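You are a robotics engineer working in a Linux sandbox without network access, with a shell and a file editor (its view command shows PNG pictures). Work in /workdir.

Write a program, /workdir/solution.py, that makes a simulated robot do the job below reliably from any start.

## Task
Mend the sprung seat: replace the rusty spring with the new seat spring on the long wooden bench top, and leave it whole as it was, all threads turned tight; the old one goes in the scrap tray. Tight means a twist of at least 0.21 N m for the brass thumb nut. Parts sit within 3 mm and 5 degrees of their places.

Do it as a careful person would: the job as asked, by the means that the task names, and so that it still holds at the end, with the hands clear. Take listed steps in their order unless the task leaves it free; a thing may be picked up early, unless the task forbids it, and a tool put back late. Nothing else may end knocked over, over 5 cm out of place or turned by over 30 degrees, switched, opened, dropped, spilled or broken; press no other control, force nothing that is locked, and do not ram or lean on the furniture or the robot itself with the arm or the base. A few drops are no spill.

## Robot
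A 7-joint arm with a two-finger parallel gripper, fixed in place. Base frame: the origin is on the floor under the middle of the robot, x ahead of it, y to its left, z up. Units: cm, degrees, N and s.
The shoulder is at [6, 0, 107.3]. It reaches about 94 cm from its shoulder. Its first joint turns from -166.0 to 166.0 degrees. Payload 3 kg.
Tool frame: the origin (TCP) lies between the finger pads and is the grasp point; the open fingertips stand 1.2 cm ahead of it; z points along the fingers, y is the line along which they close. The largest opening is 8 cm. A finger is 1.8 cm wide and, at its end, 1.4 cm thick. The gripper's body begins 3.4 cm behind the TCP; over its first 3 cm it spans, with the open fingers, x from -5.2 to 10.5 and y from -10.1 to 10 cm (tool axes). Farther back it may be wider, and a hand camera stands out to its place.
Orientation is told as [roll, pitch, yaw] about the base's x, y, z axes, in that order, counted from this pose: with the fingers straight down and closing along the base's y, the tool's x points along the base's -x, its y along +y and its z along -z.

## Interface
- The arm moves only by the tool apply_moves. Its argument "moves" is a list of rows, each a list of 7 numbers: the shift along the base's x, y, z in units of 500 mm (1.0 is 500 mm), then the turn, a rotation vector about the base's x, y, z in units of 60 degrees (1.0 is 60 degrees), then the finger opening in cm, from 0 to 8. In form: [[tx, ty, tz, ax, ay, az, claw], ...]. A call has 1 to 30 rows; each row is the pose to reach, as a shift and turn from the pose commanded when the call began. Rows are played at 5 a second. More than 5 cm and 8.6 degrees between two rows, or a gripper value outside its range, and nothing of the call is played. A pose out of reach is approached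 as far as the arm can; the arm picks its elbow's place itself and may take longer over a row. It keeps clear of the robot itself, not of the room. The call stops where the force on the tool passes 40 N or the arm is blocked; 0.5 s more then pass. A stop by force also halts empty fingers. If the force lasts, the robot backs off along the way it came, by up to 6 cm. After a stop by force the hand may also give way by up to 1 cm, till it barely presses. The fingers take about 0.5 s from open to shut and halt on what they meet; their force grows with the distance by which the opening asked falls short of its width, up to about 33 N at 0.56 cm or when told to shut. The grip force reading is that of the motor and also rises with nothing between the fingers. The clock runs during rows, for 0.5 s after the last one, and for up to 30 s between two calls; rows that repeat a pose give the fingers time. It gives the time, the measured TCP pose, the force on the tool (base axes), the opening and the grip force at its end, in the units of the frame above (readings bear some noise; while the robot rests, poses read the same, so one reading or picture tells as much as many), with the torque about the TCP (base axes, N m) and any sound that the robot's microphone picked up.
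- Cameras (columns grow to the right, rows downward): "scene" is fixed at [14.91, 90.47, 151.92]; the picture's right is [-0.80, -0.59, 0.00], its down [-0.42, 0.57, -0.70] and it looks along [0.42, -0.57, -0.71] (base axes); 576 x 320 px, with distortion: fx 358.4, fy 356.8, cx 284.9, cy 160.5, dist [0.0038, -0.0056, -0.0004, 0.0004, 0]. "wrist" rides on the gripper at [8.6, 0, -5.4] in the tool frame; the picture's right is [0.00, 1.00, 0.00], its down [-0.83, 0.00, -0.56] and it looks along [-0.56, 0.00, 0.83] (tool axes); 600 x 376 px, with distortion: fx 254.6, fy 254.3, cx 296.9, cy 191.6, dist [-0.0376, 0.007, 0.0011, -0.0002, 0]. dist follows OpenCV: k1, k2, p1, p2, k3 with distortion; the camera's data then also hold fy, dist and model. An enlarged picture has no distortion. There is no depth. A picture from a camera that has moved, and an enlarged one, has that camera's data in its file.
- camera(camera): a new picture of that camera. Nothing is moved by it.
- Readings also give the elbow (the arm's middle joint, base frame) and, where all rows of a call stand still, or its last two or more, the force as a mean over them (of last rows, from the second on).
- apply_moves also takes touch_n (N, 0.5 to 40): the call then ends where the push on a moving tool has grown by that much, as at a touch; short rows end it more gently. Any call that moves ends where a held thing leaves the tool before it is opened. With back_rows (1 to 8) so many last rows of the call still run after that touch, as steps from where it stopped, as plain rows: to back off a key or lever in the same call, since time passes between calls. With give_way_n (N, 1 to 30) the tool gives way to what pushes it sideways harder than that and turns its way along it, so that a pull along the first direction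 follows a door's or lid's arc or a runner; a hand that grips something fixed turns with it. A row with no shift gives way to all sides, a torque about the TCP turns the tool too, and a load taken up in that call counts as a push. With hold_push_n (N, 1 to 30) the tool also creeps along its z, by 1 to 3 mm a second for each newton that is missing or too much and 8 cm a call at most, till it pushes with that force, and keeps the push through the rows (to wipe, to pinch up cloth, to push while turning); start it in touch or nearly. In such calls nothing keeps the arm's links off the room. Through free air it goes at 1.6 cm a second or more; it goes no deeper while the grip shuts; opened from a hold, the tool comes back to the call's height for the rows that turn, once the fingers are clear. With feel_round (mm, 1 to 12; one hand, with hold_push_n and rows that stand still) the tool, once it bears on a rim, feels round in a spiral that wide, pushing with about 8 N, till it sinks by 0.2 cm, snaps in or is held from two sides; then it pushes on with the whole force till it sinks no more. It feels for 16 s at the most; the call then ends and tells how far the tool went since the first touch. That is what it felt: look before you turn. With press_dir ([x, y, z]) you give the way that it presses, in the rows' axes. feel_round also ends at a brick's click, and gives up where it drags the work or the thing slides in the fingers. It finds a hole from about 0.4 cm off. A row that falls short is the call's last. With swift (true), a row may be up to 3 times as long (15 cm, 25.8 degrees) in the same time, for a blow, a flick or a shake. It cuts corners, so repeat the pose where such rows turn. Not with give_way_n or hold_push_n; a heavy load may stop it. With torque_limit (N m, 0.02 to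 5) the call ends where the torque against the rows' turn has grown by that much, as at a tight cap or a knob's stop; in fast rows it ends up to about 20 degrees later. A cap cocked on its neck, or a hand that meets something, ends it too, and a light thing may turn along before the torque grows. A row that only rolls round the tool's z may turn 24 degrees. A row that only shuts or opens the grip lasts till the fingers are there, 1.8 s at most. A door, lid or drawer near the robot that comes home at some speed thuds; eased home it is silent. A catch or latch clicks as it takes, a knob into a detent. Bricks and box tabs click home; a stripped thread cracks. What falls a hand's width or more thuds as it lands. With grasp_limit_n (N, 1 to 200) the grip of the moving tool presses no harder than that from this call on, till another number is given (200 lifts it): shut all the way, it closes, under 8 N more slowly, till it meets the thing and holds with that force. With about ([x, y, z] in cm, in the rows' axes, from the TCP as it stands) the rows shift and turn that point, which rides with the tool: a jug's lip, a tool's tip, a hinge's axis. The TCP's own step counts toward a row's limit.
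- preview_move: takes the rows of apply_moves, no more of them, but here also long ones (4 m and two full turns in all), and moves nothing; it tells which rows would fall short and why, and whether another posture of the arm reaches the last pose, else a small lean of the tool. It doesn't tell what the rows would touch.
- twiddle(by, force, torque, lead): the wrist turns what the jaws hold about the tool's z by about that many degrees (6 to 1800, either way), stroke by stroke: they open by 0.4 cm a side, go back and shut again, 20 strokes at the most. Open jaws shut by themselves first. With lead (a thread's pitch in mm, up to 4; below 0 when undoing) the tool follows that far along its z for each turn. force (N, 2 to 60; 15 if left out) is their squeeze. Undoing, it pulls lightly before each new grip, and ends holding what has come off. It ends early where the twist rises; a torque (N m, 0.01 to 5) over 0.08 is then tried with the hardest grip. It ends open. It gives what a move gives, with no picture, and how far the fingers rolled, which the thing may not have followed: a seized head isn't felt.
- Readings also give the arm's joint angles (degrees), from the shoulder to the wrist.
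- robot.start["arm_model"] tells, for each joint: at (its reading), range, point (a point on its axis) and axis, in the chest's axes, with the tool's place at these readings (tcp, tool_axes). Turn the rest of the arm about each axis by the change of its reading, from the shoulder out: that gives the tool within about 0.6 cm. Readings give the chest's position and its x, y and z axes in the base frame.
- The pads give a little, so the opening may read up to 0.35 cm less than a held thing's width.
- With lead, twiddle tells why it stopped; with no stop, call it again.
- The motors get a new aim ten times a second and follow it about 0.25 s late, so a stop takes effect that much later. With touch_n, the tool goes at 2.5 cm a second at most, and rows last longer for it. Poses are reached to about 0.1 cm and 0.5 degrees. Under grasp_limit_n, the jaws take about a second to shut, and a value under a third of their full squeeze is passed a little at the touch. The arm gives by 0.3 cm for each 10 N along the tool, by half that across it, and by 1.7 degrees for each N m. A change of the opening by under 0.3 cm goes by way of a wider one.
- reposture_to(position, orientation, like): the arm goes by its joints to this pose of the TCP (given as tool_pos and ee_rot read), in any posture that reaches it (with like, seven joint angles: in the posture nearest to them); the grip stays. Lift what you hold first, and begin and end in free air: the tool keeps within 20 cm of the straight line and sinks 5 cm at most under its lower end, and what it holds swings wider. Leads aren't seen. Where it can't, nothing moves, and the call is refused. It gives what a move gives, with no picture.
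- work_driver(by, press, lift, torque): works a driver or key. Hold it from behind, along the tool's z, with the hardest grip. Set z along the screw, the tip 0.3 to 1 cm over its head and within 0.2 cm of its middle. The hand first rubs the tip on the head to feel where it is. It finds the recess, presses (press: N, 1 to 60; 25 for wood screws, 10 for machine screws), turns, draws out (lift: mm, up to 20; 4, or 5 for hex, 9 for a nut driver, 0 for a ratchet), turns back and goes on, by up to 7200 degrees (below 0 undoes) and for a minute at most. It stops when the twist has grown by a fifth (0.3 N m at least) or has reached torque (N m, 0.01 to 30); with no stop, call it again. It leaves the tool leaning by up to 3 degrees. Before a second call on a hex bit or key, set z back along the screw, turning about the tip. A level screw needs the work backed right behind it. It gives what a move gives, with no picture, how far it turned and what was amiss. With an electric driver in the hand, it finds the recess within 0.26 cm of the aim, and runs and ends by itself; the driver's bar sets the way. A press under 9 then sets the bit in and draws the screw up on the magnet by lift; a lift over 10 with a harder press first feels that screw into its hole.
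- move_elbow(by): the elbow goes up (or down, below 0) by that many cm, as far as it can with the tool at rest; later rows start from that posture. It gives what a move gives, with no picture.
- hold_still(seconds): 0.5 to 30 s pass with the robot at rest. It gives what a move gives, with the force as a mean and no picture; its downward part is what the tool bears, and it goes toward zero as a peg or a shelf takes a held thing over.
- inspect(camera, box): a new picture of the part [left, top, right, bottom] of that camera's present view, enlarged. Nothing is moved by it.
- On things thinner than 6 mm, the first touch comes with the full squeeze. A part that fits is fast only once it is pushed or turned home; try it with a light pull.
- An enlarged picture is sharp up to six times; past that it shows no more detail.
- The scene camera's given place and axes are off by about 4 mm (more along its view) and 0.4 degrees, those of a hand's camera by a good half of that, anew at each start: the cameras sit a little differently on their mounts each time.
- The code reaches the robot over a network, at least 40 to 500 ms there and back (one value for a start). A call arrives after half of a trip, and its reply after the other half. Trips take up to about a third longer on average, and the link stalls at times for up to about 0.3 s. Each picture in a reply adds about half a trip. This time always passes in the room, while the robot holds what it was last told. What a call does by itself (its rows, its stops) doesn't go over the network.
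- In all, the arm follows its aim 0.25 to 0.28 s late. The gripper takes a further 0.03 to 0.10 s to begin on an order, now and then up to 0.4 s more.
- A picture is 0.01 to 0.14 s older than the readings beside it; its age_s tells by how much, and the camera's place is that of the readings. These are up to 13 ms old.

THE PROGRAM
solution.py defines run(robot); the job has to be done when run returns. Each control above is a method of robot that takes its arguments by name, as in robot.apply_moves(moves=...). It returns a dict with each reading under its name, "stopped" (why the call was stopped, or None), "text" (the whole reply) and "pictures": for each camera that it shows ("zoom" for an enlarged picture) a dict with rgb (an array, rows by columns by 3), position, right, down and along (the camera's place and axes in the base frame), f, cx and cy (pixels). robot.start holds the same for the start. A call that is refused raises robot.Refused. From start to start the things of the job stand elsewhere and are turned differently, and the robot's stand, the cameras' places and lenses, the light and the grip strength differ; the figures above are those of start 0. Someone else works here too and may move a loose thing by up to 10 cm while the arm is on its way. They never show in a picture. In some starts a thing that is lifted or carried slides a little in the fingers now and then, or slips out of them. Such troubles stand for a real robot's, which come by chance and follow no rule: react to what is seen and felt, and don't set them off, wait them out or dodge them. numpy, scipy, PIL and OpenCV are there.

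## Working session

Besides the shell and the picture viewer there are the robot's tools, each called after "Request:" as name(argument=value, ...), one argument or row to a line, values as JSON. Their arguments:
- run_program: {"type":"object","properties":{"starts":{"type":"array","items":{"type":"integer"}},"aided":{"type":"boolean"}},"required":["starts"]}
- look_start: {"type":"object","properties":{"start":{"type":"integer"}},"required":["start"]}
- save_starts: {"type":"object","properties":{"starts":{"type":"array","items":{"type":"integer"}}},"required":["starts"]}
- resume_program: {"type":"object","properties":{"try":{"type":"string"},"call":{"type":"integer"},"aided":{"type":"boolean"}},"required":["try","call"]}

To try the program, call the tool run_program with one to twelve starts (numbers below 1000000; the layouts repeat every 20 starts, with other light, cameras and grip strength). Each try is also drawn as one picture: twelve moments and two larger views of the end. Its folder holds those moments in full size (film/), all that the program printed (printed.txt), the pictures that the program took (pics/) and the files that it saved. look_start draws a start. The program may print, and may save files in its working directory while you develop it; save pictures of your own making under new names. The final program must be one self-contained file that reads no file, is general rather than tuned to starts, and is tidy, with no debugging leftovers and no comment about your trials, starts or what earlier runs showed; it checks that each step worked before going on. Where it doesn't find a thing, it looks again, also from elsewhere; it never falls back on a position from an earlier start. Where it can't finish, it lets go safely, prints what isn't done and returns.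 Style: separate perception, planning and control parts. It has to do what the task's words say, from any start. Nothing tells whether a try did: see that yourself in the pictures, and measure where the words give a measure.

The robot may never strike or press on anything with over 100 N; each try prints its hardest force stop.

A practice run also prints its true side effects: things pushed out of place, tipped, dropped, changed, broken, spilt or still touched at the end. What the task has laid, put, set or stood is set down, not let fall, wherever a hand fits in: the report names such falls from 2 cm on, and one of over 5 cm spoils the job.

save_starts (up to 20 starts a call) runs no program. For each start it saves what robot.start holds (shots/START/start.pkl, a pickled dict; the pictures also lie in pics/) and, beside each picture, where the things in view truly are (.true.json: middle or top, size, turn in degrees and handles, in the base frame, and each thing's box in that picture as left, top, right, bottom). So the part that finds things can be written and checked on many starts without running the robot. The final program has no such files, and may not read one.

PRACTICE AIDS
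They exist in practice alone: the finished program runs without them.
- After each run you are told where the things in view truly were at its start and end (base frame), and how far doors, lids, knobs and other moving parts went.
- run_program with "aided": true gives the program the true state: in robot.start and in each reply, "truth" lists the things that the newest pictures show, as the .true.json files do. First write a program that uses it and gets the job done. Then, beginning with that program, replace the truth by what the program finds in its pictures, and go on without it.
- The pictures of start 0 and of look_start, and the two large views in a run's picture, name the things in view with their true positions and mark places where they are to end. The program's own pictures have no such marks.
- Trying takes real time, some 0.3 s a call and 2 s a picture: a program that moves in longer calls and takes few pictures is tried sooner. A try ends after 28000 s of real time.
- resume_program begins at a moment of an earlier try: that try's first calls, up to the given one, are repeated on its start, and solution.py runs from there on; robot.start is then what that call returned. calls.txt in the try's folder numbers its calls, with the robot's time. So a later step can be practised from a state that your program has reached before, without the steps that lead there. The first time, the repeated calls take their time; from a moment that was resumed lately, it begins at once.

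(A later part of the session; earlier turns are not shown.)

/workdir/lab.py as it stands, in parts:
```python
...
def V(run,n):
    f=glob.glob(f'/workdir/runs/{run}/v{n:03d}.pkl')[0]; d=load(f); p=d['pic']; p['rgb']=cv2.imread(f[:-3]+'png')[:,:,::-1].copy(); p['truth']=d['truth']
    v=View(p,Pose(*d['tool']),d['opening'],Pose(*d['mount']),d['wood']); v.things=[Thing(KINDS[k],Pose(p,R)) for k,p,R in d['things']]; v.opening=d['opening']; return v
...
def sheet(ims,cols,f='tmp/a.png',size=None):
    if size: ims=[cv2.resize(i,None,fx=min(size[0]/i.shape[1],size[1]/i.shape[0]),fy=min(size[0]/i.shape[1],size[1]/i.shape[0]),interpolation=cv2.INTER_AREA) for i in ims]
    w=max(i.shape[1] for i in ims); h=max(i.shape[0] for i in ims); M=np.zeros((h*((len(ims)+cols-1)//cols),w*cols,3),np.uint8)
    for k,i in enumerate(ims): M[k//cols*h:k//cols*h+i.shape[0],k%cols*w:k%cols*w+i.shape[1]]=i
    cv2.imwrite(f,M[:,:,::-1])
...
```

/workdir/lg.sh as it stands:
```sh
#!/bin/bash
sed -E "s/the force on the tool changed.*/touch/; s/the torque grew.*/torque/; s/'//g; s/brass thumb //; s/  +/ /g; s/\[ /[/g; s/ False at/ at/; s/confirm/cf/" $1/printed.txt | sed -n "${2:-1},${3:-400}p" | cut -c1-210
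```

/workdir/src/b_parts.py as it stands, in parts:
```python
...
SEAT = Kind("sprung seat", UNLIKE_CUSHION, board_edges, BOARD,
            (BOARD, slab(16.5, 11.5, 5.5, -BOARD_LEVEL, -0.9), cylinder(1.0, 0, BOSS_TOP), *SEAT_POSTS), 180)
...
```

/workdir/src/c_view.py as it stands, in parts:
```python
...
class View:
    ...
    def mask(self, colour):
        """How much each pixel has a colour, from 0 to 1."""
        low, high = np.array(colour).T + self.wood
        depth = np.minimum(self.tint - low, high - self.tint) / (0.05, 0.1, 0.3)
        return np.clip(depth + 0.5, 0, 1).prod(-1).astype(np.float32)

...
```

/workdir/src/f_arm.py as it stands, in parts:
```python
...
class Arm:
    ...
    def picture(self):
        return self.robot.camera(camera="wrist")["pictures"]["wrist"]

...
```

```bash
cd /workdir; cat src/f_arm.py src/g_look.py
```

```text
# ======================================================================================
# Control
# ======================================================================================

BRISK, STEADY, SLOW, CREEP = 3.5, 1.4, 0.5, 0.2     # cm a row
TURN_PACE = 7.5                                     # degrees a row
TOUCH = 6.0


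class Arm:
    """Moves the tool and the fingers, and notices when a move or a grip goes wrong."""

    def __init__(self, robot):
        self.robot, self.reading = robot, robot.start
        self.aim = self.tool
        self.claw = min(self.opening, 8.0)
        self.gripped = None         # the width of what the fingers hold

    @property
    def tool(self):
        turned = Rotation.from_euler("xyz", self.reading["ee_rot"], degrees=True).as_matrix()
        return Pose(self.reading["tool_pos"], turned @ FINGERS_DOWN)

    @property
    def opening(self):
        return self.reading["opening"]

    @property
    def twist(self):
        return self.reading["ft_torque"][2]

    def picture(self):
        return self.robot.camera(camera="wrist")["pictures"]["wrist"]

    def play(self, steps, **options):
        """Plays rows given as shifts and turns from the aim. Tells whether they ran to their end."""
        rows = [[*map(float, step / (50, 50, 50, 60, 60, 60)), float(self.claw)] for step in steps]
        self.reading = self.robot.apply_moves(moves=rows, **options)
        self.aim = self.aim.nudged(steps[-1])
        astray = np.linalg.norm(self.tool.p - self.aim.p) > 0.8 or \
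            np.linalg.norm(rotvec(self.tool.R @ self.aim.R.T)) > 4
        ran = not (self.reading["stopped"] or astray)
        if not ran or "hold_push_n" in options:
            self.aim = self.tool
        if self.gripped and "left the tool" in (self.reading["stopped"] or ""):
            self.reading = self.robot.hold_still(seconds=1.0)
        if self.gripped and self.opening < self.gripped - 0.7:
            self.gripped = None
            raise Mishap("it slipped out of the fingers")
        return ran

    def follow(self, stances, pace, **options):
        """Goes through stances at an even pace. Tells whether it got to the last."""
        path = np.array([stance(self.aim), *stances])
        legs = np.diff(path, axis=0)
        turns = np.linalg.norm(legs[:, 3:5], axis=1) + np.abs(legs[:, 5])
        marks = np.cumsum([0, *np.maximum(np.linalg.norm(legs[:, :3], axis=1) / pace, turns / TURN_PACE) + 1e-6])
        times = [*np.linspace(0, marks[-1], int(marks[-1]) + 2)[1:], marks[-1]]
        poses = [tool_pose([np.interp(t, marks, column) for column in path.T]) for t in times]
        for first in range(0, len(poses), 23):
            steps = [np.append(pose.p - self.aim.p, rotvec(pose.R @ self.aim.R.T)) for pose in poses[first:first + 23]]
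            if not self.play(steps, **options):
                return False
        return True

    def travel(self, stances, pace):
        if not self.follow(stances, pace):
            raise Mishap("the arm didn't get where it was sent")

    def move(self, tool, pace):
        self.travel([stance(tool)], pace)

    def settle(self, tool):
        """Moves to a pose nearby, and takes out the error that is left."""
        self.move(tool, SLOW)
        for _ in range(2):
            error = tool.p - self.tool.p
            if spacing(error, 0 * error) > 0.05:
                self.move(self.aim.shifted(error), SLOW)

    def feel_to(self, tool, pace):
        """Moves towards a pose till it gets there (True) or, twice running, meets something."""
        while not self.follow([stance(tool)], pace, touch_n=TOUCH):
            met = self.tool.p
            if self.follow([stance(tool)], min(pace, CREEP), touch_n=TOUCH):
                break
            if np.linalg.norm(self.tool.p - met) < 0.25:
                return False
        return True

    def feel_for_hole(self):
        """Presses lightly and circles till what is held sinks."""
        self.play([np.zeros(6)] * 10, hold_push_n=5, feel_round=3, press_dir=[0, 0, -1])

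    def roll(self, degrees, place, pace, **options):
        """Turns the upright tool about its own axis, while the TCP goes to a place."""
        whole = np.array([*(place - self.aim.p), 0, 0, degrees])
        count = int(abs(degrees) / pace) + 1
        return self.play([whole * min(row / count, 1) for row in range(1, count + 2)], **options)

    def open(self, opening):
        self.gripped, self.claw = None, opening
        self.play([np.zeros(6)])

    def grip(self, width):
        self.claw = 0.0
        self.play([np.zeros(6)] * 2)
        if abs(self.opening - width) > 0.45:
            raise Mishap(f"the fingers shut to {self.opening:.1f} cm, not to {width:.1f} cm")
        self.gripped = self.opening


# ======================================================================================
# Looking about: where the things are
# ======================================================================================

SURE = 0.55         # the likeness from which a thing counts as seen
LIKELY = 0.42       # and from which it is worth a closer look


class Lookout:
    """Takes the hand camera round, and keeps what is known of the bench."""

    def __init__(self, arm):
        self.arm = arm
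        self.mount = arm.tool.inverse() @ camera_pose(arm.robot.start["pictures"]["wrist"])
        self.wood = self.terrain = self.seat = None
        self.things = []

    def others(self, thing):
        return [other for other in self.things if other is not thing]

    def ground(self, without=None, margin=1.0):
        return self.terrain.ground(self.others(without), margin)

    def on_seat(self, x, level):
        return self.seat.pose @ Pose((x, 0, level))

    def view(self):
        return View(self.arm.picture(), self.arm.tool, self.arm.opening, self.mount, self.wood)

    def go(self, tool):
        """Takes the empty hand to a pose, well over everything on the way."""
        path = route(self.ground(margin=1.5), self.arm.aim, tool, hand_points(self.arm.claw), 2.5)
        self.arm.travel([*path, stance(tool)], BRISK)

    def look_at(self, target, distance, side=0.0, lean=0.0):
        """A view of a target, as a list: empty where the arm can't get one."""
        tool = viewpoint(self.ground(margin=1.5), self.mount, target, distance, side, lean)
        if tool is None:
            return []
        self.go(tool)
        return [self.view()]

    def sweep(self):
        """Views from high up, across all that the arm reaches."""
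        for away, side in product((42, 58), (15, 45, -15, 75, -45)):
            tool = aimed(SHOULDER + turn(Z * side) @ X * away + Z * 6, side)
            here = stance(self.arm.aim)
            self.arm.travel([here + np.eye(6)[2] * max(0, tool.p[2] - here[2]), stance(tool)], BRISK)
            yield self.view()

    def survey(self):
        """Finds the seat, learns from it how the camera sits on the hand, and maps the bench."""
        self.arm.open(8.0)
        for first in self.sweep():
            pose = spot_seat(first)
            if pose is not None:
                break
        else:
            raise Failure("the seat wasn't found")
        pose = Pose(pose.p, turn(Z * wrap(pose.yaw, bearing(pose.p) - 90, 180)))
        self.wood, self.seat = first.wood, Thing(SEAT, pose)
        self.bar = Thing(BAR, self.on_seat(0, BAR_LEVEL))
        self.things = [self.seat, self.bar]
        self.terrain = Terrain(pose.p, pose.p[2] - BOARD_LEVEL)
        views = []
        for distance, side, lean in ((30, 0, 0), (21, -20, 20), (21, -75, 0), (20, -15, 0), (21, 60, 0), (24, 150, 0)):
            views += self.look_at(pose(Z * 3), distance, side, lean)
        self.mount, pose = fit_mount(views, self.mount, whole_seat_edges, pose)
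        if backing(views, whole_seat_edges, pose) < 0.55:
            raise Mishap("the views of the seat don't agree")
        self.seat.pose, self.bar.pose = pose, pose @ Pose(Z * BAR_LEVEL)
        self.nuts = [Thing(NUT, self.on_seat(x, NUT_LEVEL)) for x in (-STUD_X, STUD_X)]
        self.rusty = Thing(RUSTY_SPRING, pose)
        self.things += [*self.nuts, self.rusty]
        self.terrain = Terrain(pose.p, pose.p[2] - BOARD_LEVEL)
        for x in (-26, 26):
            views += self.look_at(pose((x, -6, -BOARD_LEVEL)), 40)
        for view in views:
            self.terrain.carve(view)
        self.terrain.explain(self.seat)
        self.spring, self.tray = (self.discover(kind, views[-2:]) for kind in (NEW_SPRING, TRAY))

    def discover(self, kind, views):
        thing = Thing(kind, self.seat.pose)
        if not self.pursue(thing, views, 55):
            self.hunt(thing, fallen=False)
        self.things.append(thing)
        self.terrain.explain(thing)
        return thing

    def decoys(self, thing):
        """The blocks that look like a thing."""
        blocks = [other.pose(other.kind.body) for other in self.others(thing) if other.kind is thing.kind]
        return blocks + [self.seat.pose(post) for post in SEAT_POSTS if thing.kind is NEW_SPRING]

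    def confirm(self, thing, views, pose=None):
        """Whether views show a thing at or very near a pose (else its last); notes where exactly."""
        if not views:
            return False
        fit = refine(views, thing.kind, pose or thing.pose)
        seen = likeness(views, thing.kind, fit) > SURE
        if seen:
            thing.pose = fit
        return seen

    def pursue(self, thing, views, radius, fallen=False):
        """Searches views for a thing, and takes a closer look at what may be it."""
        kind, found = thing.kind, []
        ground = self.terrain.ground([] if kind is SEAT else self.others(thing), clutter=False)
        for view in (view.without(self.decoys(thing)) for view in views):
            poses = search(view, kind, ground, thing.middle, radius, fallen)
            found += [(likeness([view], kind, pose), pose, view) for pose in poses]
        for score, pose, view in sorted(found, key=lambda entry: -entry[0])[:3]:
            if score > LIKELY:
                closer = self.look_at(pose(kind.middle), self.near(kind))
                if self.confirm(thing, closer, pose) and backing([view], kind.edges, refine([view], kind, thing.pose)) > 0.3:
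                    return True
        return False

    def hunt(self, thing, fallen):
        """Searches round a thing's last place from several sides, then the whole bench."""
        last = at_height(thing.middle, self.terrain.bench + 3)
        for distance, side in ((30, 0), (30, 80), (32, -80), (34, 160)):
            if self.pursue(thing, self.look_at(last, distance, side), 22, fallen):
                return
        if not any(self.pursue(thing, [view], 65, fallen) for view in self.sweep()):
            raise Failure(f"the {thing.kind.name} wasn't found")

    @staticmethod
    def near(kind):
        """The distance for a close look."""
        return 16 + 0.3 * np.ptp(kind.body[:, 0])

    def locate(self, thing):
        """Finds a loose thing, which may have been moved or have fallen."""
        if not self.confirm(thing, self.look_at(thing.middle, self.near(thing.kind))):
            self.hunt(thing, fallen=thing is not self.tray)

    def seat_in_place(self, view):
        fit = refine([view], SEAT, self.seat.pose)
        return backing([view], board_edges, fit) > 0.3 and spacing(fit.p, self.seat.pose.p) < 0.25 and \
            abs(wrap(fit.yaw - self.seat.pose.yaw)) < 1

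    def locate_seat(self):
        """Makes sure of the seat's place; what stands on it moves with it."""
        before = self.seat.pose
        views = self.look_at(before(Z * 3), 24)
        if views and self.seat_in_place(views[0]):
            return
        riders = [thing for thing in self.others(self.seat)
                  if np.all(np.abs(before.inverse()(thing.middle)[:2]) < (15, 10))]
        if not self.confirm(self.seat, views):
            self.hunt(self.seat, fallen=False)
        views = [view for side in (-60, 0, 60) for view in self.look_at(self.seat.pose(Z * 3), 22, side)]
        fit = refine(views, SEAT, self.seat.pose)
        self.seat.pose = Pose(fit.p, turn(Z * wrap(fit.yaw, before.yaw, 180)))
        for thing in riders:
            thing.pose = self.seat.pose @ before.inverse() @ thing.pose
```

```bash
cd /workdir; cat src/h_job.py
```

```text
# ======================================================================================
# The job
# ======================================================================================

ATTEMPTS = 6
STROKE = 280.0          # degrees that the wrist turns a nut in one grip
SEATED_TWIST = 0.15     # the twist at which a nut has met the bar
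TIGHT_TWIST = 0.33      # well over the 0.21 N m that count as tight


class Hand:
    """Picks things up, carries them and sets them down."""

    def __init__(self, arm, lookout):
        self.arm, self.lookout = arm, lookout
        self.thing = None       # what is held,
        self.held = None        # its pose in the tool frame,
        self.looked = None      # and the pose that the camera last gave for it

    def pick_up(self, thing):
        arm, lookout, kind = self.arm, self.lookout, thing.kind
        lookout.locate(thing)
        ways = grips(thing, lookout.ground(thing)) or grips(thing, lookout.ground(thing, 0.5))
        if not ways:
            raise Mishap("there is no room to grip it")
        tool, held = ways[0]
        arm.claw = kind.width + OPEN_BY
        planned = thing.pose = tool @ held
        lookout.go(tool.shifted(-5 * tool.axis))
        if not lookout.confirm(thing, [lookout.view()]) or spacing(thing.pose.p, planned.p) > 0.6:
            raise Mishap("it is no longer where it was")
        tool = tool.shifted(thing.pose.p - planned.p)
        if not arm.feel_to(tool, SLOW):
            raise Mishap("the hand met something on its way in")
        arm.grip(kind.width)
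        self.take(thing)

    def take(self, thing):
        """Notes how a thing sits in the fingers, while it still rests on its support."""
        view = self.lookout.view()
        self.thing = thing
        self.held = view.tool.inverse() @ refine([view], thing.kind, thing.pose, spans=(8, 5, 3, 2))
        self.looked, self.backed = see_in_hand(view, thing.kind, self.held)

    def check_grip(self):
        """Notes any slide of the thing in the fingers. Gives the view."""
        view, kind = self.lookout.view(), self.thing.kind
        seen, backed = see_in_hand(view, kind, self.looked)
        if backed < 0.8 * self.backed:
            seen, backed = see_in_hand(view, kind, self.looked, slid=True)
        if backed < 0.3:
            self.looked = None
        elif np.abs(seen(kind.body) - self.looked(kind.body)).max() > 0.1:
            self.held, self.looked = seen @ self.looked.inverse() @ self.held, seen
        return view

    def carry(self, tool):
        """Lifts the held thing and takes it, low and level, to just over a tool pose."""
        arm, kind = self.arm, self.thing.kind
        ground = self.lookout.ground(self.thing)
        path = route(ground, arm.aim, tool, hand_points(kind.width), 0.7, self.held(kind.bulk))
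        if not arm.feel_to(tool_pose(path[0]), SLOW):
            raise Mishap("it doesn't come up")
        self.check_grip()
        arm.travel(route(ground, arm.aim, tool, hand_points(kind.width), 0.7, self.held(kind.bulk)), STEADY)

    def lower(self, goal):
        """Lowers the held thing till it bears. Tells how high over its goal it is."""
        arm = self.arm
        short = (arm.tool @ self.held).p[2] - goal.p[2]
        if arm.feel_to(arm.aim.shifted(-Z * (short + 0.8)), CREEP):
            raise Mishap("it met nothing where it was to be set down")
        self.check_grip()
        return (arm.tool @ self.held).p[2] - goal.p[2]

    def let_go(self):
        """Opens the fingers and draws the hand back."""
        arm = self.arm
        if self.thing is not None:
            pose, kind = arm.tool @ self.held, self.thing.kind
            ground = self.lookout.terrain.ground(self.lookout.others(self.thing), clutter=False)
            if arm.gripped is None:
                pose = Pose(at_height(pose.p, ground(pose.p)), swing(pose.axis, Z) @ pose.R)
            self.thing.pose, self.thing = pose, None
            arm.open(kind.width + OPEN_BY)
        elif arm.claw == 0:
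            arm.open(min(8.0, arm.opening + OPEN_BY))
        arm.move(arm.aim.shifted(-5 * arm.aim.axis), STEADY)

    def set_down(self, goal, tool):
        """Sets the held thing down on level ground, and checks that it stands there."""
        thing = self.thing
        self.carry(tool)
        self.check_grip()
        if self.lower(goal) > 0.6:
            raise Mishap("it bears on something")
        self.let_go()
        pose = thing.pose
        thing.pose = Pose(at_height(pose.p, goal.p[2]), swing(pose.axis, goal.axis) @ pose.R)
        if not self.lookout.confirm(thing, [self.lookout.view()]):
            self.lookout.locate(thing)

    def park(self):
        """Sets the held thing down on the bare bench."""
        lookout, thing = self.lookout, self.thing
        ground, room = lookout.ground(thing), lookout.terrain.room(lookout.others(thing))
        for goal in parking_spots(thing.kind, room, lookout.terrain.bench, self.arm.tool, lookout.seat.pose):
            tool = placing(thing.kind, self.held, goal, ground, self.arm.aim)
            if tool is not None:
                self.set_down(goal, tool)
                return thing.pose.tilt < 10
        raise Mishap("there is no room to set it down")

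    def fit(self, goal, rim_height):
        """Puts the held thing onto its studs or boss. False where the grip doesn't allow it."""
        arm, lookout, thing = self.arm, self.lookout, self.thing
        ground = lookout.ground(thing)
        tool = placing(thing.kind, self.held, goal, ground, arm.aim)
        if tool is None or tool.tilt < 155:
            return False
        self.carry(tool)
        for attempt in range(4):
            view = self.check_grip()
            tool = placing(thing.kind, self.held, goal, ground, arm.aim)
            if tool is None or self.looked is None or not lookout.seat_in_place(view):
                return False
            arm.settle(tool.shifted(Z * (rim_height + 0.5)))
            high = self.lower(goal)
            if high > 0.35:
                arm.feel_for_hole()
                self.check_grip()
                high = (arm.tool @ self.held).p[2] - goal.p[2]
            if abs(high) < 0.35 and spacing((arm.tool @ self.held).p, goal.p) < 0.5:
                self.let_go()
                thing.pose = Pose(goal.p, swing(thing.pose.axis, Z) @ thing.pose.R)
                return True
            arm.move(arm.aim.shifted(Z * (rim_height + 0.7 - high)), SLOW)
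        return False


class Job:
    def __init__(self, robot):
        self.arm = Arm(robot)
        self.lookout = Lookout(self.arm)
        self.hand = Hand(self.arm, self.lookout)

    def steps(self):
        lookout = self.lookout
        return [
            ("find the parts", lookout.survey),
            ("take the first nut off", lambda: self.take_off(lookout.nuts[0], -STUD_X)),
            ("take the second nut off", lambda: self.take_off(lookout.nuts[1], STUD_X)),
            ("lift the bar off", lambda: self.put_aside(lookout.bar)),
            ("put the rusty spring in the scrap tray", self.scrap),
            ("fit the new spring", lambda: self.put_on(lookout.spring, 0, 0, BOSS_TOP)),
            ("put the bar back", lambda: self.put_on(lookout.bar, 0, BAR_LEVEL, STUD_TOP - BAR_LEVEL)),
            ("screw the first nut on", lambda: self.screw_on(lookout.nuts[0], -STUD_X)),
            ("screw the second nut on", lambda: self.screw_on(lookout.nuts[1], STUD_X)),
            ("tighten the first nut", lambda: self.tighten(-STUD_X)),
            ("tighten the second nut", lambda: self.tighten(STUD_X)),
            ("check the work", self.check),
        ]

    def do(self, name, step):
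        for _ in range(ATTEMPTS):
            try:
                return step()
            except Mishap as mishap:
                print(f"{name}: {mishap}")
                self.recover()
        raise Failure("it went wrong again and again")

    def recover(self):
        """Gets the hand empty and clear, setting down what it still holds."""
        if self.hand.thing is not None and self.arm.gripped:
            with suppress(Mishap):
                self.hand.park()
                return
        with suppress(Mishap):
            if self.hand.thing is not None and self.arm.gripped:
                self.arm.feel_to(self.arm.aim.shifted(-Z * 20), SLOW)
        with suppress(Mishap):
            self.hand.let_go()

    def put_aside(self, thing):
        if self.hand.thing is not thing:
            self.hand.pick_up(thing)
        if not self.hand.park():
            raise Mishap("it doesn't stand upright")

    def put_on(self, thing, x, level, rim_height):
        lookout = self.lookout
        lookout.locate_seat()
        self.hand.pick_up(thing)
        goal = lookout.on_seat(x, level)
        if not self.hand.fit(goal, rim_height):
            raise Mishap("it can't be put on from this grip")
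        lookout.locate(thing)
        if np.linalg.norm(thing.pose.p - goal.p) > 0.28 or thing.pose.tilt > 4:
            raise Mishap("it doesn't sit in its place")

    def scrap(self):
        lookout, hand, rusty = self.lookout, self.hand, self.lookout.rusty
        lookout.locate(lookout.tray)
        hand.pick_up(rusty)
        goal = lookout.tray.pose @ Pose(Z * TRAY_FLOOR)
        tool = placing(rusty.kind, hand.held, goal, lookout.ground(rusty), self.arm.aim)
        if tool is None:
            raise Mishap("it can't be set in the tray from this grip")
        hand.set_down(goal, tool)
        if not self.scrapped():
            raise Mishap("it isn't in the tray")

    def scrapped(self):
        lookout = self.lookout
        lookout.locate(lookout.tray)
        lookout.locate(lookout.rusty)
        return np.all(np.abs(lookout.tray.pose.inverse()(lookout.rusty.middle)) < (5, 4, 3.5))

    def grip_nut(self, x, risen, roll, arrive=False):
        """Takes a fresh grip on the nut of a stud, with the wrist at a roll."""
        arm = self.arm
        place = self.lookout.on_seat(x, NUT_LEVEL + risen + NUT.grip).p
        yaw = bearing(place) + roll
        if arrive:
            arm.claw = NUT.width + OPEN_BY
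            self.lookout.go(aimed(place + Z * 5, 0))
            if not self.lookout.seat_in_place(self.lookout.view()):
                raise Mishap("the seat has moved")
            if not arm.feel_to(aimed(place, 0), SLOW):
                raise Mishap("the hand met something on its way to the nut")
        else:
            arm.open(NUT.width + 1.3)
        arm.roll(yaw - stance(arm.aim)[5], place, 22)
        if spacing(arm.tool.p, place) > 0.08:
            arm.settle(aimed(place, yaw))
        arm.grip(NUT.width)
        return place

    def take_off(self, nut, x):
        """Unscrews a nut, if it is still on its stud, and puts it aside."""
        arm, lookout = self.arm, self.lookout
        lookout.locate_seat()
        if spacing(nut.pose.p, lookout.on_seat(x, 0).p) < 0.5:
            for stroke in range(14):
                risen = min(nut.pose.p[2] - lookout.on_seat(x, NUT_LEVEL).p[2], THREAD_LENGTH)
                place = self.grip_nut(x, risen, ROLL_RANGE[0] + 5, arrive=stroke == 0)
                rise = min(STROKE / 360 * THREAD_PITCH, THREAD_LENGTH - risen)
                arm.roll(STROKE, place + Z * rise, 22)
                nut.pose = lookout.on_seat(x, NUT_LEVEL + risen + rise)
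                if risen + rise > THREAD_LENGTH - 0.01 and self.comes_off(nut, x):
                    break
            else:
                raise Failure("the nut doesn't come off")
        self.put_aside(nut)

    def comes_off(self, nut, x):
        """Tries the nut with a light pull, and keeps it in hand if it is free."""
        arm = self.arm
        self.grip_nut(x, THREAD_LENGTH, -bearing(nut.pose.p))
        self.hand.take(nut)
        if arm.feel_to(arm.aim.shifted(Z * 0.6), CREEP):
            return True
        self.hand.thing = None
        return False

    def screw_on(self, nut, x):
        arm, lookout = self.arm, self.lookout
        lookout.locate_seat()
        if spacing(nut.pose.p, lookout.on_seat(x, 0).p) > 0.5:
            self.put_on(nut, x, NUT_LEVEL + THREAD_LENGTH, STUD_TOP - NUT_LEVEL - THREAD_LENGTH)
        for stroke in range(14):
            risen = max(nut.pose.p[2] - lookout.on_seat(x, NUT_LEVEL).p[2], 0)
            place = self.grip_nut(x, risen, ROLL_RANGE[1] - 5, arrive=stroke == 0)
            sink = min(STROKE / 360 * THREAD_PITCH, risen)
            nut.pose = lookout.on_seat(x, NUT_LEVEL + risen - sink)
            pace = 22 if risen > 2 * THREAD_PITCH else 10
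            if not arm.roll(-STROKE, place - Z * sink, pace, torque_limit=SEATED_TWIST):
                break
        self.hand.let_go()
        views = [view for side in (-50, 30) for view in lookout.look_at(nut.middle, 16, side, 15)]
        nut.pose = fit_pose(views, nut_edges, nut.pose, (0.1, 0.1, 0.5, 0, 0, 0))
        if nut.pose.p[2] > lookout.on_seat(x, NUT_LEVEL).p[2] + 0.15:
            raise Mishap("the nut isn't down on the bar")

    def tighten(self, x):
        """Turns a nut slowly till it holds the twist, in two grips running."""
        arm, held = self.arm, 0
        self.lookout.locate_seat()
        for stroke in range(8):
            place = self.grip_nut(x, 0, 20, arrive=stroke == 0)
            stopped = not arm.roll(-50, place, 2, torque_limit=TIGHT_TWIST)
            held = held + 1 if stopped or abs(arm.twist) > 0.25 else 0
            if held == 2:
                return self.hand.let_go()
        raise Mishap("the nut doesn't get tight")

    def check(self):
        lookout = self.lookout
        if not self.scrapped():
            self.scrap()
        lookout.locate_seat()
        views = lookout.look_at(lookout.seat.pose(Z * 3), 30)
        if backing(views, whole_seat_edges, lookout.seat.pose) < 0.5:
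            raise Failure("the seat doesn't look whole")


def run(robot):
    job = Job(robot)
    steps = job.steps()
    for done, (name, step) in enumerate(steps):
        try:
            job.do(name, step)
        except (Failure, robot.Refused) as failure:
            with suppress(Failure, robot.Refused):
                job.recover()
            print(f"Stopped: {failure}. Not done: {'; '.join(name for name, _ in steps[done:])}.")
            return
    print("The seat is mended.")
```

```bash
cd /workdir; ls runs; ls runs/016_start2 | grep -v '^v[0-9]' ; ./lg.sh runs/016_start2 | tail -90
```

```text
003_start1
004_start1
005_start1
006_start1
007_start1
008_start1
009_start13
009_start15
009_start3
009_start6
009_start7
009_start9
010_start1
011_start1
012_start3
013_start3
014_start13
014_start3
014_start6
015_start0
015_start11
015_start17
015_start19
015_start2
015_start4
015_start5
015_start8
016_start2
016_start5
calls.txt
film
film.png
pics
printed.txt
solution.py
 292.3 v29 grip [0.01 -0. -0.01] [-0.01 0.05 -0.01] 0.87 at[63.07 11.01 88.9 ] tilt0/0 err[-0.03 0.01 -0.1 ] dyaw0.5
 299.4 v30 grip [0.02 -0. -0.01] [-0.02 -0.03 -0.03] 0.77 at[43.22 -1.01 76.09] tilt0/0 err[0.02 -0.01 -0.11] dyaw0.5
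 301.7 move {touch_n: 6.0} [43.16, -0.94, 75.89] [0.0, 0.0, -2.2] F [0.1, -0.5, -5.3] T -0.01 op 3.3 row 6: touch
 303.1 move {touch_n: 6.0} [43.16, -0.96, 75.88] [0.0, 0.0, -2.2] F [-0.2, 0.6, -4.4] T 0.03 op 3.3 row 3: touch
 303.1 v31 grip [0.02 -0. -0.03] [-0.03 -0.01 -0.03] 0.89 at[43.14 -0.96 75.48] tilt0/0 err[0.04 0.04 -0.12] dyaw-0.4
 303.1 lowered -0.0 off [-0.03 -0.06 -0. ]
 306.3 v32 cf mounting bar True 0.90 at[43.12 -0.99 75.48] tilt0/0 err[0.02 0.01 -0.12] dyaw-0.4
 306.3 == put the rusty spring in the scrap tray
 309.5 v33 cf scrap tray False 0.54 
 314.3 v35 cf scrap tray True 0.58 at[69.8 -20.26 74.28] tilt0/None err[0.1 0.04 -0.12] dyaw-0.3
 317.7 v36 cf rusty spring True 0.81 at[63.15 11.11 81.98] tilt0/0 err[-0.05 0.01 -0.12]
 319.5 v37 cf rusty spring True 0.77 at[63.14 11.07 81.98] tilt0/0 err[-0.06 -0.03 -0.12]
 324.5 v38 take rusty spring held [-0.01 0.02 4.33] op 3.7 stance [-0. 0. 0.] free [0.13 -0.01 -0.03] [0.37 2.14 -0.01] 0.6 at[63.16 11.07 81.98] tilt0/0 err[-0.04 -0.03 -0.12]
 326.8 v39 grip [-0.03 -0. 0.03] [0.11 0.2 -0. ] 0.59 at[63.11 11.05 83.91] tilt0/0 err[0.01 -0.05 -0.09]
 335.0 v40 grip [-0.03 -0.01 0.03] [0.09 0.18 -0. ] 0.66 at[69.86 -20.15 77.45] tilt0/0 err[-0.04 -0.05 -0.15]
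 337.6 move {touch_n: 6.0} [69.85, -20.19, 78.59] [-0.4, 0.0, -2.7] F [-1.1, -0.4, -0.4] T -0.01 op 3.7 row 7: touch
 339.1 move {touch_n: 6.0} [69.8, -20.26, 78.58] [-0.4, 0.0, -2.7] F [-0.7, 0.1, 0.6] T 0.01 op 3.7 row 3: touch
 339.1 v41 grip [-0.01 -0.01 0.04] [0.11 0.42 -0. ] 0.65 at[69.8 -20.27 76.75] tilt0/0 err[0. 0.03 -0.15]
 339.1 lowered -0.03 off [0.01 -0.02 -0.03]
 342.4 v42 cf rusty spring True 0.75 at[69.75 -20.28 76.78] tilt0/0 err[-0.05 0.02 -0.12]
 344.3 v43 cf scrap tray True 0.62 at[69.85 -20.27 74.28] tilt0/None err[0.15 0.03 -0.12] dyaw-0.2
 345.9 v44 cf rusty spring True 0.69 at[69.77 -20.29 76.78] tilt0/0 err[-0.03 0.01 -0.12]
 345.9 == fit the new spring
 352.5 v46 cf new seat spring True 0.83 at[64.36 36.35 76.38] tilt0/0 err[0.06 0.05 -0.12]
 355.0 v47 cf new seat spring True 0.80 at[64.29 36.3 76.38] tilt0/0 err[-0.01 -0. -0.12]
 359.9 v48 take new seat spring held [-0.26 0.04 4.42] op 3.64 stance [0. 0. -0.] free [-0.05 -0.01 -0.01] [0.03 -0.66 0. ] 0.64 at[64.51 36.39 76.38] tilt0/0 err[0.21 -0.01 -0.12]
 361.8 v49 grip [-0.36 0.07 0.19] [-0.3 -0.53 -0.01] 0.63 at[64.87 36.39 76.9 ] tilt0/0 err[0.57 0.09 -0.4 ]
 369.4 v50 grip [-0.03 -0.03 -0.03] [0.2 -0.57 0.01] 0.64 at[63.44 11.08 84.01] tilt0/0 err[0.54 0.08 -0.29]
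 375.7 move {touch_n: 6.0} [62.61, 11.07, 84.81] [-0.3, 1.2, -2.8] F [0.0, 0.4, 1.3] T 0.02 op 3.64 row 8: touch
 377.2 move {touch_n: 6.0} [62.62, 11.07, 84.81] [-0.3, 1.2, -2.8] F [-0.5, -0.5, 0.8] T 0.02 op 3.64 row 3: touch
 377.2 v51 grip [-0.02 0.01 -0.02] [-0.26 -0.3 -0.01] 0.68 at[63.16 11.13 82.68] tilt0/1 err[0.56 0.03 -0.32]
 377.2 lowered 0.71 off [-0.02 0.03 0.71]
 383.7 move {hold_push_n: 5, feel_round: 3, press_dir: [0, 0, -1]} [63.04, 11.14, 83.89] [-0.2, 0.3, -2.6] F [1.5, -0.5, -0.6] T -0.02 op 3.64 row 10: it sank and bears again, or is held from two sides;
 383.7 v52 grip [0. 0.01 -0.03] [-0.14 -0.25 -0. ] 0.71 at[63.61 11.21 81.77] tilt1/0 err[0.61 0.11 -0.33]
 388.4 v53 cf new seat spring True 0.83 at[63.05 11.11 81.98] tilt0/0 err[-0.05 0.01 -0.12]
 388.4 == put the bar back
 393.2 v55 cf mounting bar True 0.89 at[43.13 -0.96 75.48] tilt0/0 err[0.03 0.04 -0.12] dyaw-0.4
 395.1 v56 cf mounting bar True 0.90 at[43.15 -0.97 75.48] tilt0/0 err[0.05 0.03 -0.12] dyaw-0.4
 400.1 v57 take mounting bar held [0.1 -0. 2.11] op 3.28 stance [-0. -0. -2.] free [-0. -0.01 0. ] [-0.08 0.09 -0.09] 0.91 at[43.1 -0.97 75.48] tilt0/0 err[0. 0.03 -0.12] dyaw-0.3
 402.0 v58 grip [0. -0. -0.01] [0.06 -0.07 0.02] 0.75 at[43.03 -0.94 76.26] tilt0/0 err[-0.07 -0.04 -0.14] dyaw-0.4
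 408.8 v59 grip [0. 0. -0.] [0.11 0.03 0.05] 0.9 at[63.29 11.11 89. ] tilt0/0 err[-0.01 0.01 -0.1 ] dyaw-0.4
 416.8 move {touch_n: 6.0} [63.13, 11.12, 86.6] [0.0, -0.1, -2.5] F [0.5, -0.1, -1.9] T -0.06 op 3.28 row 16: touch
 418.2 move {touch_n: 6.0} [63.13, 11.1, 86.59] [0.0, -0.1, -2.5] F [0.6, 0.1, -3.0] T -0.01 op 3.28 row 3: touch
 418.2 v60 grip [-0. -0. -0.01] [0.11 -0.03 0.12] 0.8 at[63.03 11.1 86.08] tilt0/0 err[-0.07 -0. -0.12] dyaw0.6
 418.2 lowered -0.0 off [-0.14 0. -0. ]
 423.2 v61 cf mounting bar True 0.62 at[63.06 11.1 86.08] tilt0/0 err[-0.04 -0. -0.12] dyaw0.5
 423.2 == screw the first nut on
 429.3 v64 cf nut True 0.70 at[47.16 23.19 74.78] tilt0/0 err[-0.04 -0.01 -0.12]
 431.9 v65 cf nut True 0.69 at[47.18 23.17 74.78] tilt0/0 err[-0.02 -0.03 -0.12]
 436.8 v66 take nut held [0.06 0. 1.58] op 3.09 stance [-0. -0. -15.] free [-0.05 -0.01 0.05] [0.28 0.33 -0. ] 0.9 at[47.17 23.18 74.78] tilt0/0 err[0.07 -0.02 -0.12]
 439.8 v67 grip [0.06 0.01 -0.1 ] [-0.21 -0.97 -0. ] 0.89 at[47.02 23.13 78.24] tilt1/0 err[-0.08 0.03 -0.06]
 444.5 v68 grip [0.06 -0. 0. ] [-0.09 1.4 0. ] 0.94 at[63.29 19.53 88.24] tilt1/0 err[-0.01 0.03 -0.06]
 449.5 move {touch_n: 6.0} [63.71, 19.55, 87.64] [-1.0, 0.7, -5.7] F [0.0, -0.1, -0.6] T 0.03 op 3.09 row 8: touch
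 451.1 move {touch_n: 6.0} [63.77, 19.57, 87.31] [-0.5, 0.6, -5.7] F [1.6, 1.5, -1.5] T -0.01 op 3.06 row 4: touch
 452.4 move {touch_n: 6.0} [63.77, 19.57, 87.31] [-0.4, 0.8, -5.2] F [0.5, -0.6, 0.5] T 0.01 op 3.06 row 3: touch
 453.8 move {touch_n: 6.0} [63.78, 19.57, 87.3] [-0.4, 1.0, -5.2] F [0.0, 0.3, -0.6] T 0.02 op 3.06 row 3: touch
 453.8 v69 grip [0.17 -0.02 0.02] [0.26 0.57 0. ] 0.95 at[63.47 19.58 86.71] tilt1/0 err[-0.13 -0.02 0.01]
 453.8 lowered 0.08 off [-0.08 -0.02 0.08]
 458.9 v70 cf nut True 0.76 at[63.56 19.61 86.63] tilt0/0 err[-0.04 0.01 -0.07]
 545.5 move {torque_limit: 0.15} [63.58, 19.62, 86.42] [0.0, -0.1, -12.9] F [-0.1, 0.4, 0.0] T -0.06 op 3.09 row 23: torque
 553.9 == screw the second nut on
 561.5 v76 cf nut True 0.74 at[59.24 -10.98 74.78] tilt0/0 err[0.04 -0.08 -0.12]
 565.1 v77 cf nut True 0.67 at[59.24 -10.91 74.78] tilt0/0 err[0.04 -0.01 -0.12]
 570.1 v78 take nut held [0.3 -0. 1.58] op 3.14 stance [10. -11. 45.] free [0.11 -0. -0.09] [0.06 -0.43 -0.02] 0.88 at[59.31 -10.87 74.78] tilt0/0 err[0.11 0.13 -0.12]
 573.4 v79 grip [0.05 -0.01 -0.02] [0.04 0.12 -0.01] 0.89 at[59.29 -10.8 79.25] tilt0/0 err[0.09 0.1 -0.05]
 577.7 v80 grip [-0.03 -0. 0.03] [-0.09 0.19 0.02] 0.88 at[62.96 2.57 88.2 ] tilt0/0 err[0.16 -0.03 -0.1 ]
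 582.4 move {touch_n: 6.0} [62.6, 2.59, 88.18] [-0.1, -14.7, 5.3] F [-1.2, 0.5, 1.9] T -0.01 op 3.14 row 6: touch
 583.9 move {touch_n: 6.0} [62.6, 2.59, 88.18] [-0.1, -14.7, 5.3] F [-1.2, 0.2, 0.6] T -0.01 op 3.14 row 3: touch
 583.9 v81 grip [-0.02 0.01 0.02] [-0.17 0.1 0.04] 0.89 at[62.71 2.59 87.48] tilt0/0 err[0.11 -0.01 -0.12]
 583.9 lowered 0.85 off [-0.08 -0.02 0.85]
 588.4 move {hold_push_n: 5, feel_round: 3, press_dir: [0, 0, -1]} [62.76, 2.64, 87.3] [-0.2, -14.7, 5.3] F [0.5, 0.7, -0.1] T 0.01 op 3.14 row 10: it sank and bears again, or is held from two sides;
 588.4 v82 grip [-0.1 0. 0.07] [-0.3 -0.16 0.08] 0.83 at[62.98 2.65 86.55] tilt0/0 err[0.18 0.05 -0.15]
 593.4 v83 cf nut True 0.80 at[62.75 2.63 86.63] tilt0/0 err[-0.05 0.03 -0.07]
 685.2 move {torque_limit: 0.15} [62.65, 2.63, 86.52] [-0.1, -0.2, -18.6] F [-1.0, -0.5, -0.1] T 0.02 op 3.07 row 23: torque
 694.1 == tighten the first nut
 708.2 move {torque_limit: 0.33} [63.57, 19.59, 86.45] [0.0, 0.1, 30.1] F [0.3, -0.5, -0.3] T 0.03 op 3.14 row 6: torque
 713.8 move {torque_limit: 0.33} [63.59, 19.61, 86.46] [0.0, 0.2, 33.6] F [-0.4, 0.2, -0.3] T -0.11 op 3.06 row 4: torque
 716.6 == tighten the second nut
 732.5 move {torque_limit: 0.33} [62.77, 2.61, 86.54] [0.0, 0.2, -1.9] F [1.4, 0.5, 0.3] T -0.2 op 3.07 row 14: torque
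 740.6 move {torque_limit: 0.33} [62.75, 2.6, 86.48] [0.0, 0.4, 10.8] F [-0.6, -0.1, 0.3] T 0.11 op 3.12 row 8: torque
 743.6 == check the work
 745.9 v91 cf scrap tray False 0.52 
 750.7 v93 cf scrap tray False 0.49 
 775.4 v97 cf scrap tray False 0.06 
 785.7 v99 cf scrap tray False 0.35 
 802.2 v102 cf scrap tray False 0.39 
 821.9 v105 cf scrap tray True 0.63 at[69.82 -20.26 74.28] tilt0/None err[0.12 0.04 -0.12] dyaw-0.3
 823.5 v106 cf rusty spring True 0.75 at[69.8 -20.27 76.78] tilt0/0 err[0. 0.03 -0.12]
The seat is mended.
 828.9 end
```

```bash
cd /workdir; cat t12.py; cat ed.py; tail -40 runs/016_start2/calls.txt | cut -c1-260; du -sh runs; df -h . | tail -1
```

```text
from lab import *
import lab
ims=[]
for r,n,k,dz in (('016_start2',48,NEW_SPRING,-.1),('016_start2',50,NEW_SPRING,-.1),('016_start2',38,RUSTY_SPRING,-.1),('016_start2',47,NEW_SPRING,-.1)):
    v=V(r,n); ims.append(draw(v,k.edges,truth(v,k).shifted(Z*dz),4))
sheet(ims,4,size=(420,560))
for r,ns,k,dz in (('016_start2',range(46,54),NEW_SPRING,-.1),('016_start2',range(36,43),RUSTY_SPRING,-.1),('016_start5',range(44,51),NEW_SPRING,.05),('016_start5',range(34,41),RUSTY_SPRING,.05)):
    for n in ns:
        v=V(r,n); T=truth(v,k).shifted(Z*dz); p=refine([v],k,T.shifted(X*.1)); txt=''
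        if v.opening<4:
            h=v.tool.inverse()@T
            for slid,off in((0,(0,0,0)),(1,(.5,0,-.7))):
                s,b=see_in_hand(v,k,h.shifted(off),slid); txt+=f' {s(k.middle)-h(k.middle)} {rotvec(s.R@h.R.T)[1]:.1f} {b:.2f}'
        print(n,k.name[:3],(p.p-T.p)[:2],f'{likeness([v],k,p):.2f}',txt)
for n in (33,91):
    v=V('016_start2',n); p=refine([v],TRAY,truth(v,TRAY).shifted(-Z*.1)); print(likeness([v],TRAY,p))
for n in (2,3,5,12,45,54,62):
    v=V('016_start2',n); T=truth(v,SEAT).shifted(-Z*.1); g=lambda c:np.full(len(c),73.9); c=search(v,SEAT,g,T.p+[3,4,0],14); print(n,[((p.p-T.p)[:2],round(likeness([v],SEAT,p),2)) for p in c])
def sub(f,a,b):
    f='/workdir/src/'+f if '/' not in f else f
    s=open(f).read(); assert s.count(a)==1,(f,a,s.count(a)); open(f,'w').write(s.replace(a,b))
def between(f,a,b,new):
    f='/workdir/src/'+f if '/' not in f else f
    s=open(f).read(); i=s.index(a); j=s.index(b,i) if b else len(s); open(f,'w').write(s[:i]+new+s[j:])
399 743.6 s apply_moves
400 745.9 s apply_moves
401 746.1 s camera
402 748.1 s apply_moves
403 748.4 s camera
404 750.7 s apply_moves
405 750.9 s camera
406 754.2 s apply_moves
407 754.5 s camera
408 760.4 s apply_moves
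409 760.7 s camera
410 766.4 s apply_moves
411 769.3 s apply_moves
412 769.6 s camera
413 775.4 s apply_moves
414 775.7 s camera
415 780.5 s apply_moves
416 780.8 s camera
417 785.7 s apply_moves
418 786.0 s camera
419 791.5 s apply_moves
420 792.9 s apply_moves
421 793.2 s camera
422 797.6 s apply_moves
423 797.9 s camera
424 802.2 s apply_moves
425 802.4 s camera
426 807.9 s apply_moves
427 810.4 s apply_moves
428 810.7 s camera
429 816.7 s apply_moves
430 817.0 s camera
431 821.9 s apply_moves
432 822.2 s camera
433 823.5 s apply_moves
434 823.8 s camera
435 827.0 s apply_moves
436 827.4 s camera
437 828.9 s apply_moves
438 829.2 s camera
330M	runs
/dev/vda        252G  1.7G   80G   3% /
```

```bash
cd /workdir; cat > t13.py <<'E'
from lab import *
ims=[]
for n in (2,3,12,45,54,62):
    v=V('016_start2',n); m=1-v.mask(SEAT.colour)
    ims.append(np.vstack([v.picture['rgb'],np.repeat((m*255).astype(np.uint8)[...,None],3,2)]))
sheet(ims,3,size=(520,660))
E
python t13.py
```

```text
(no output)
```

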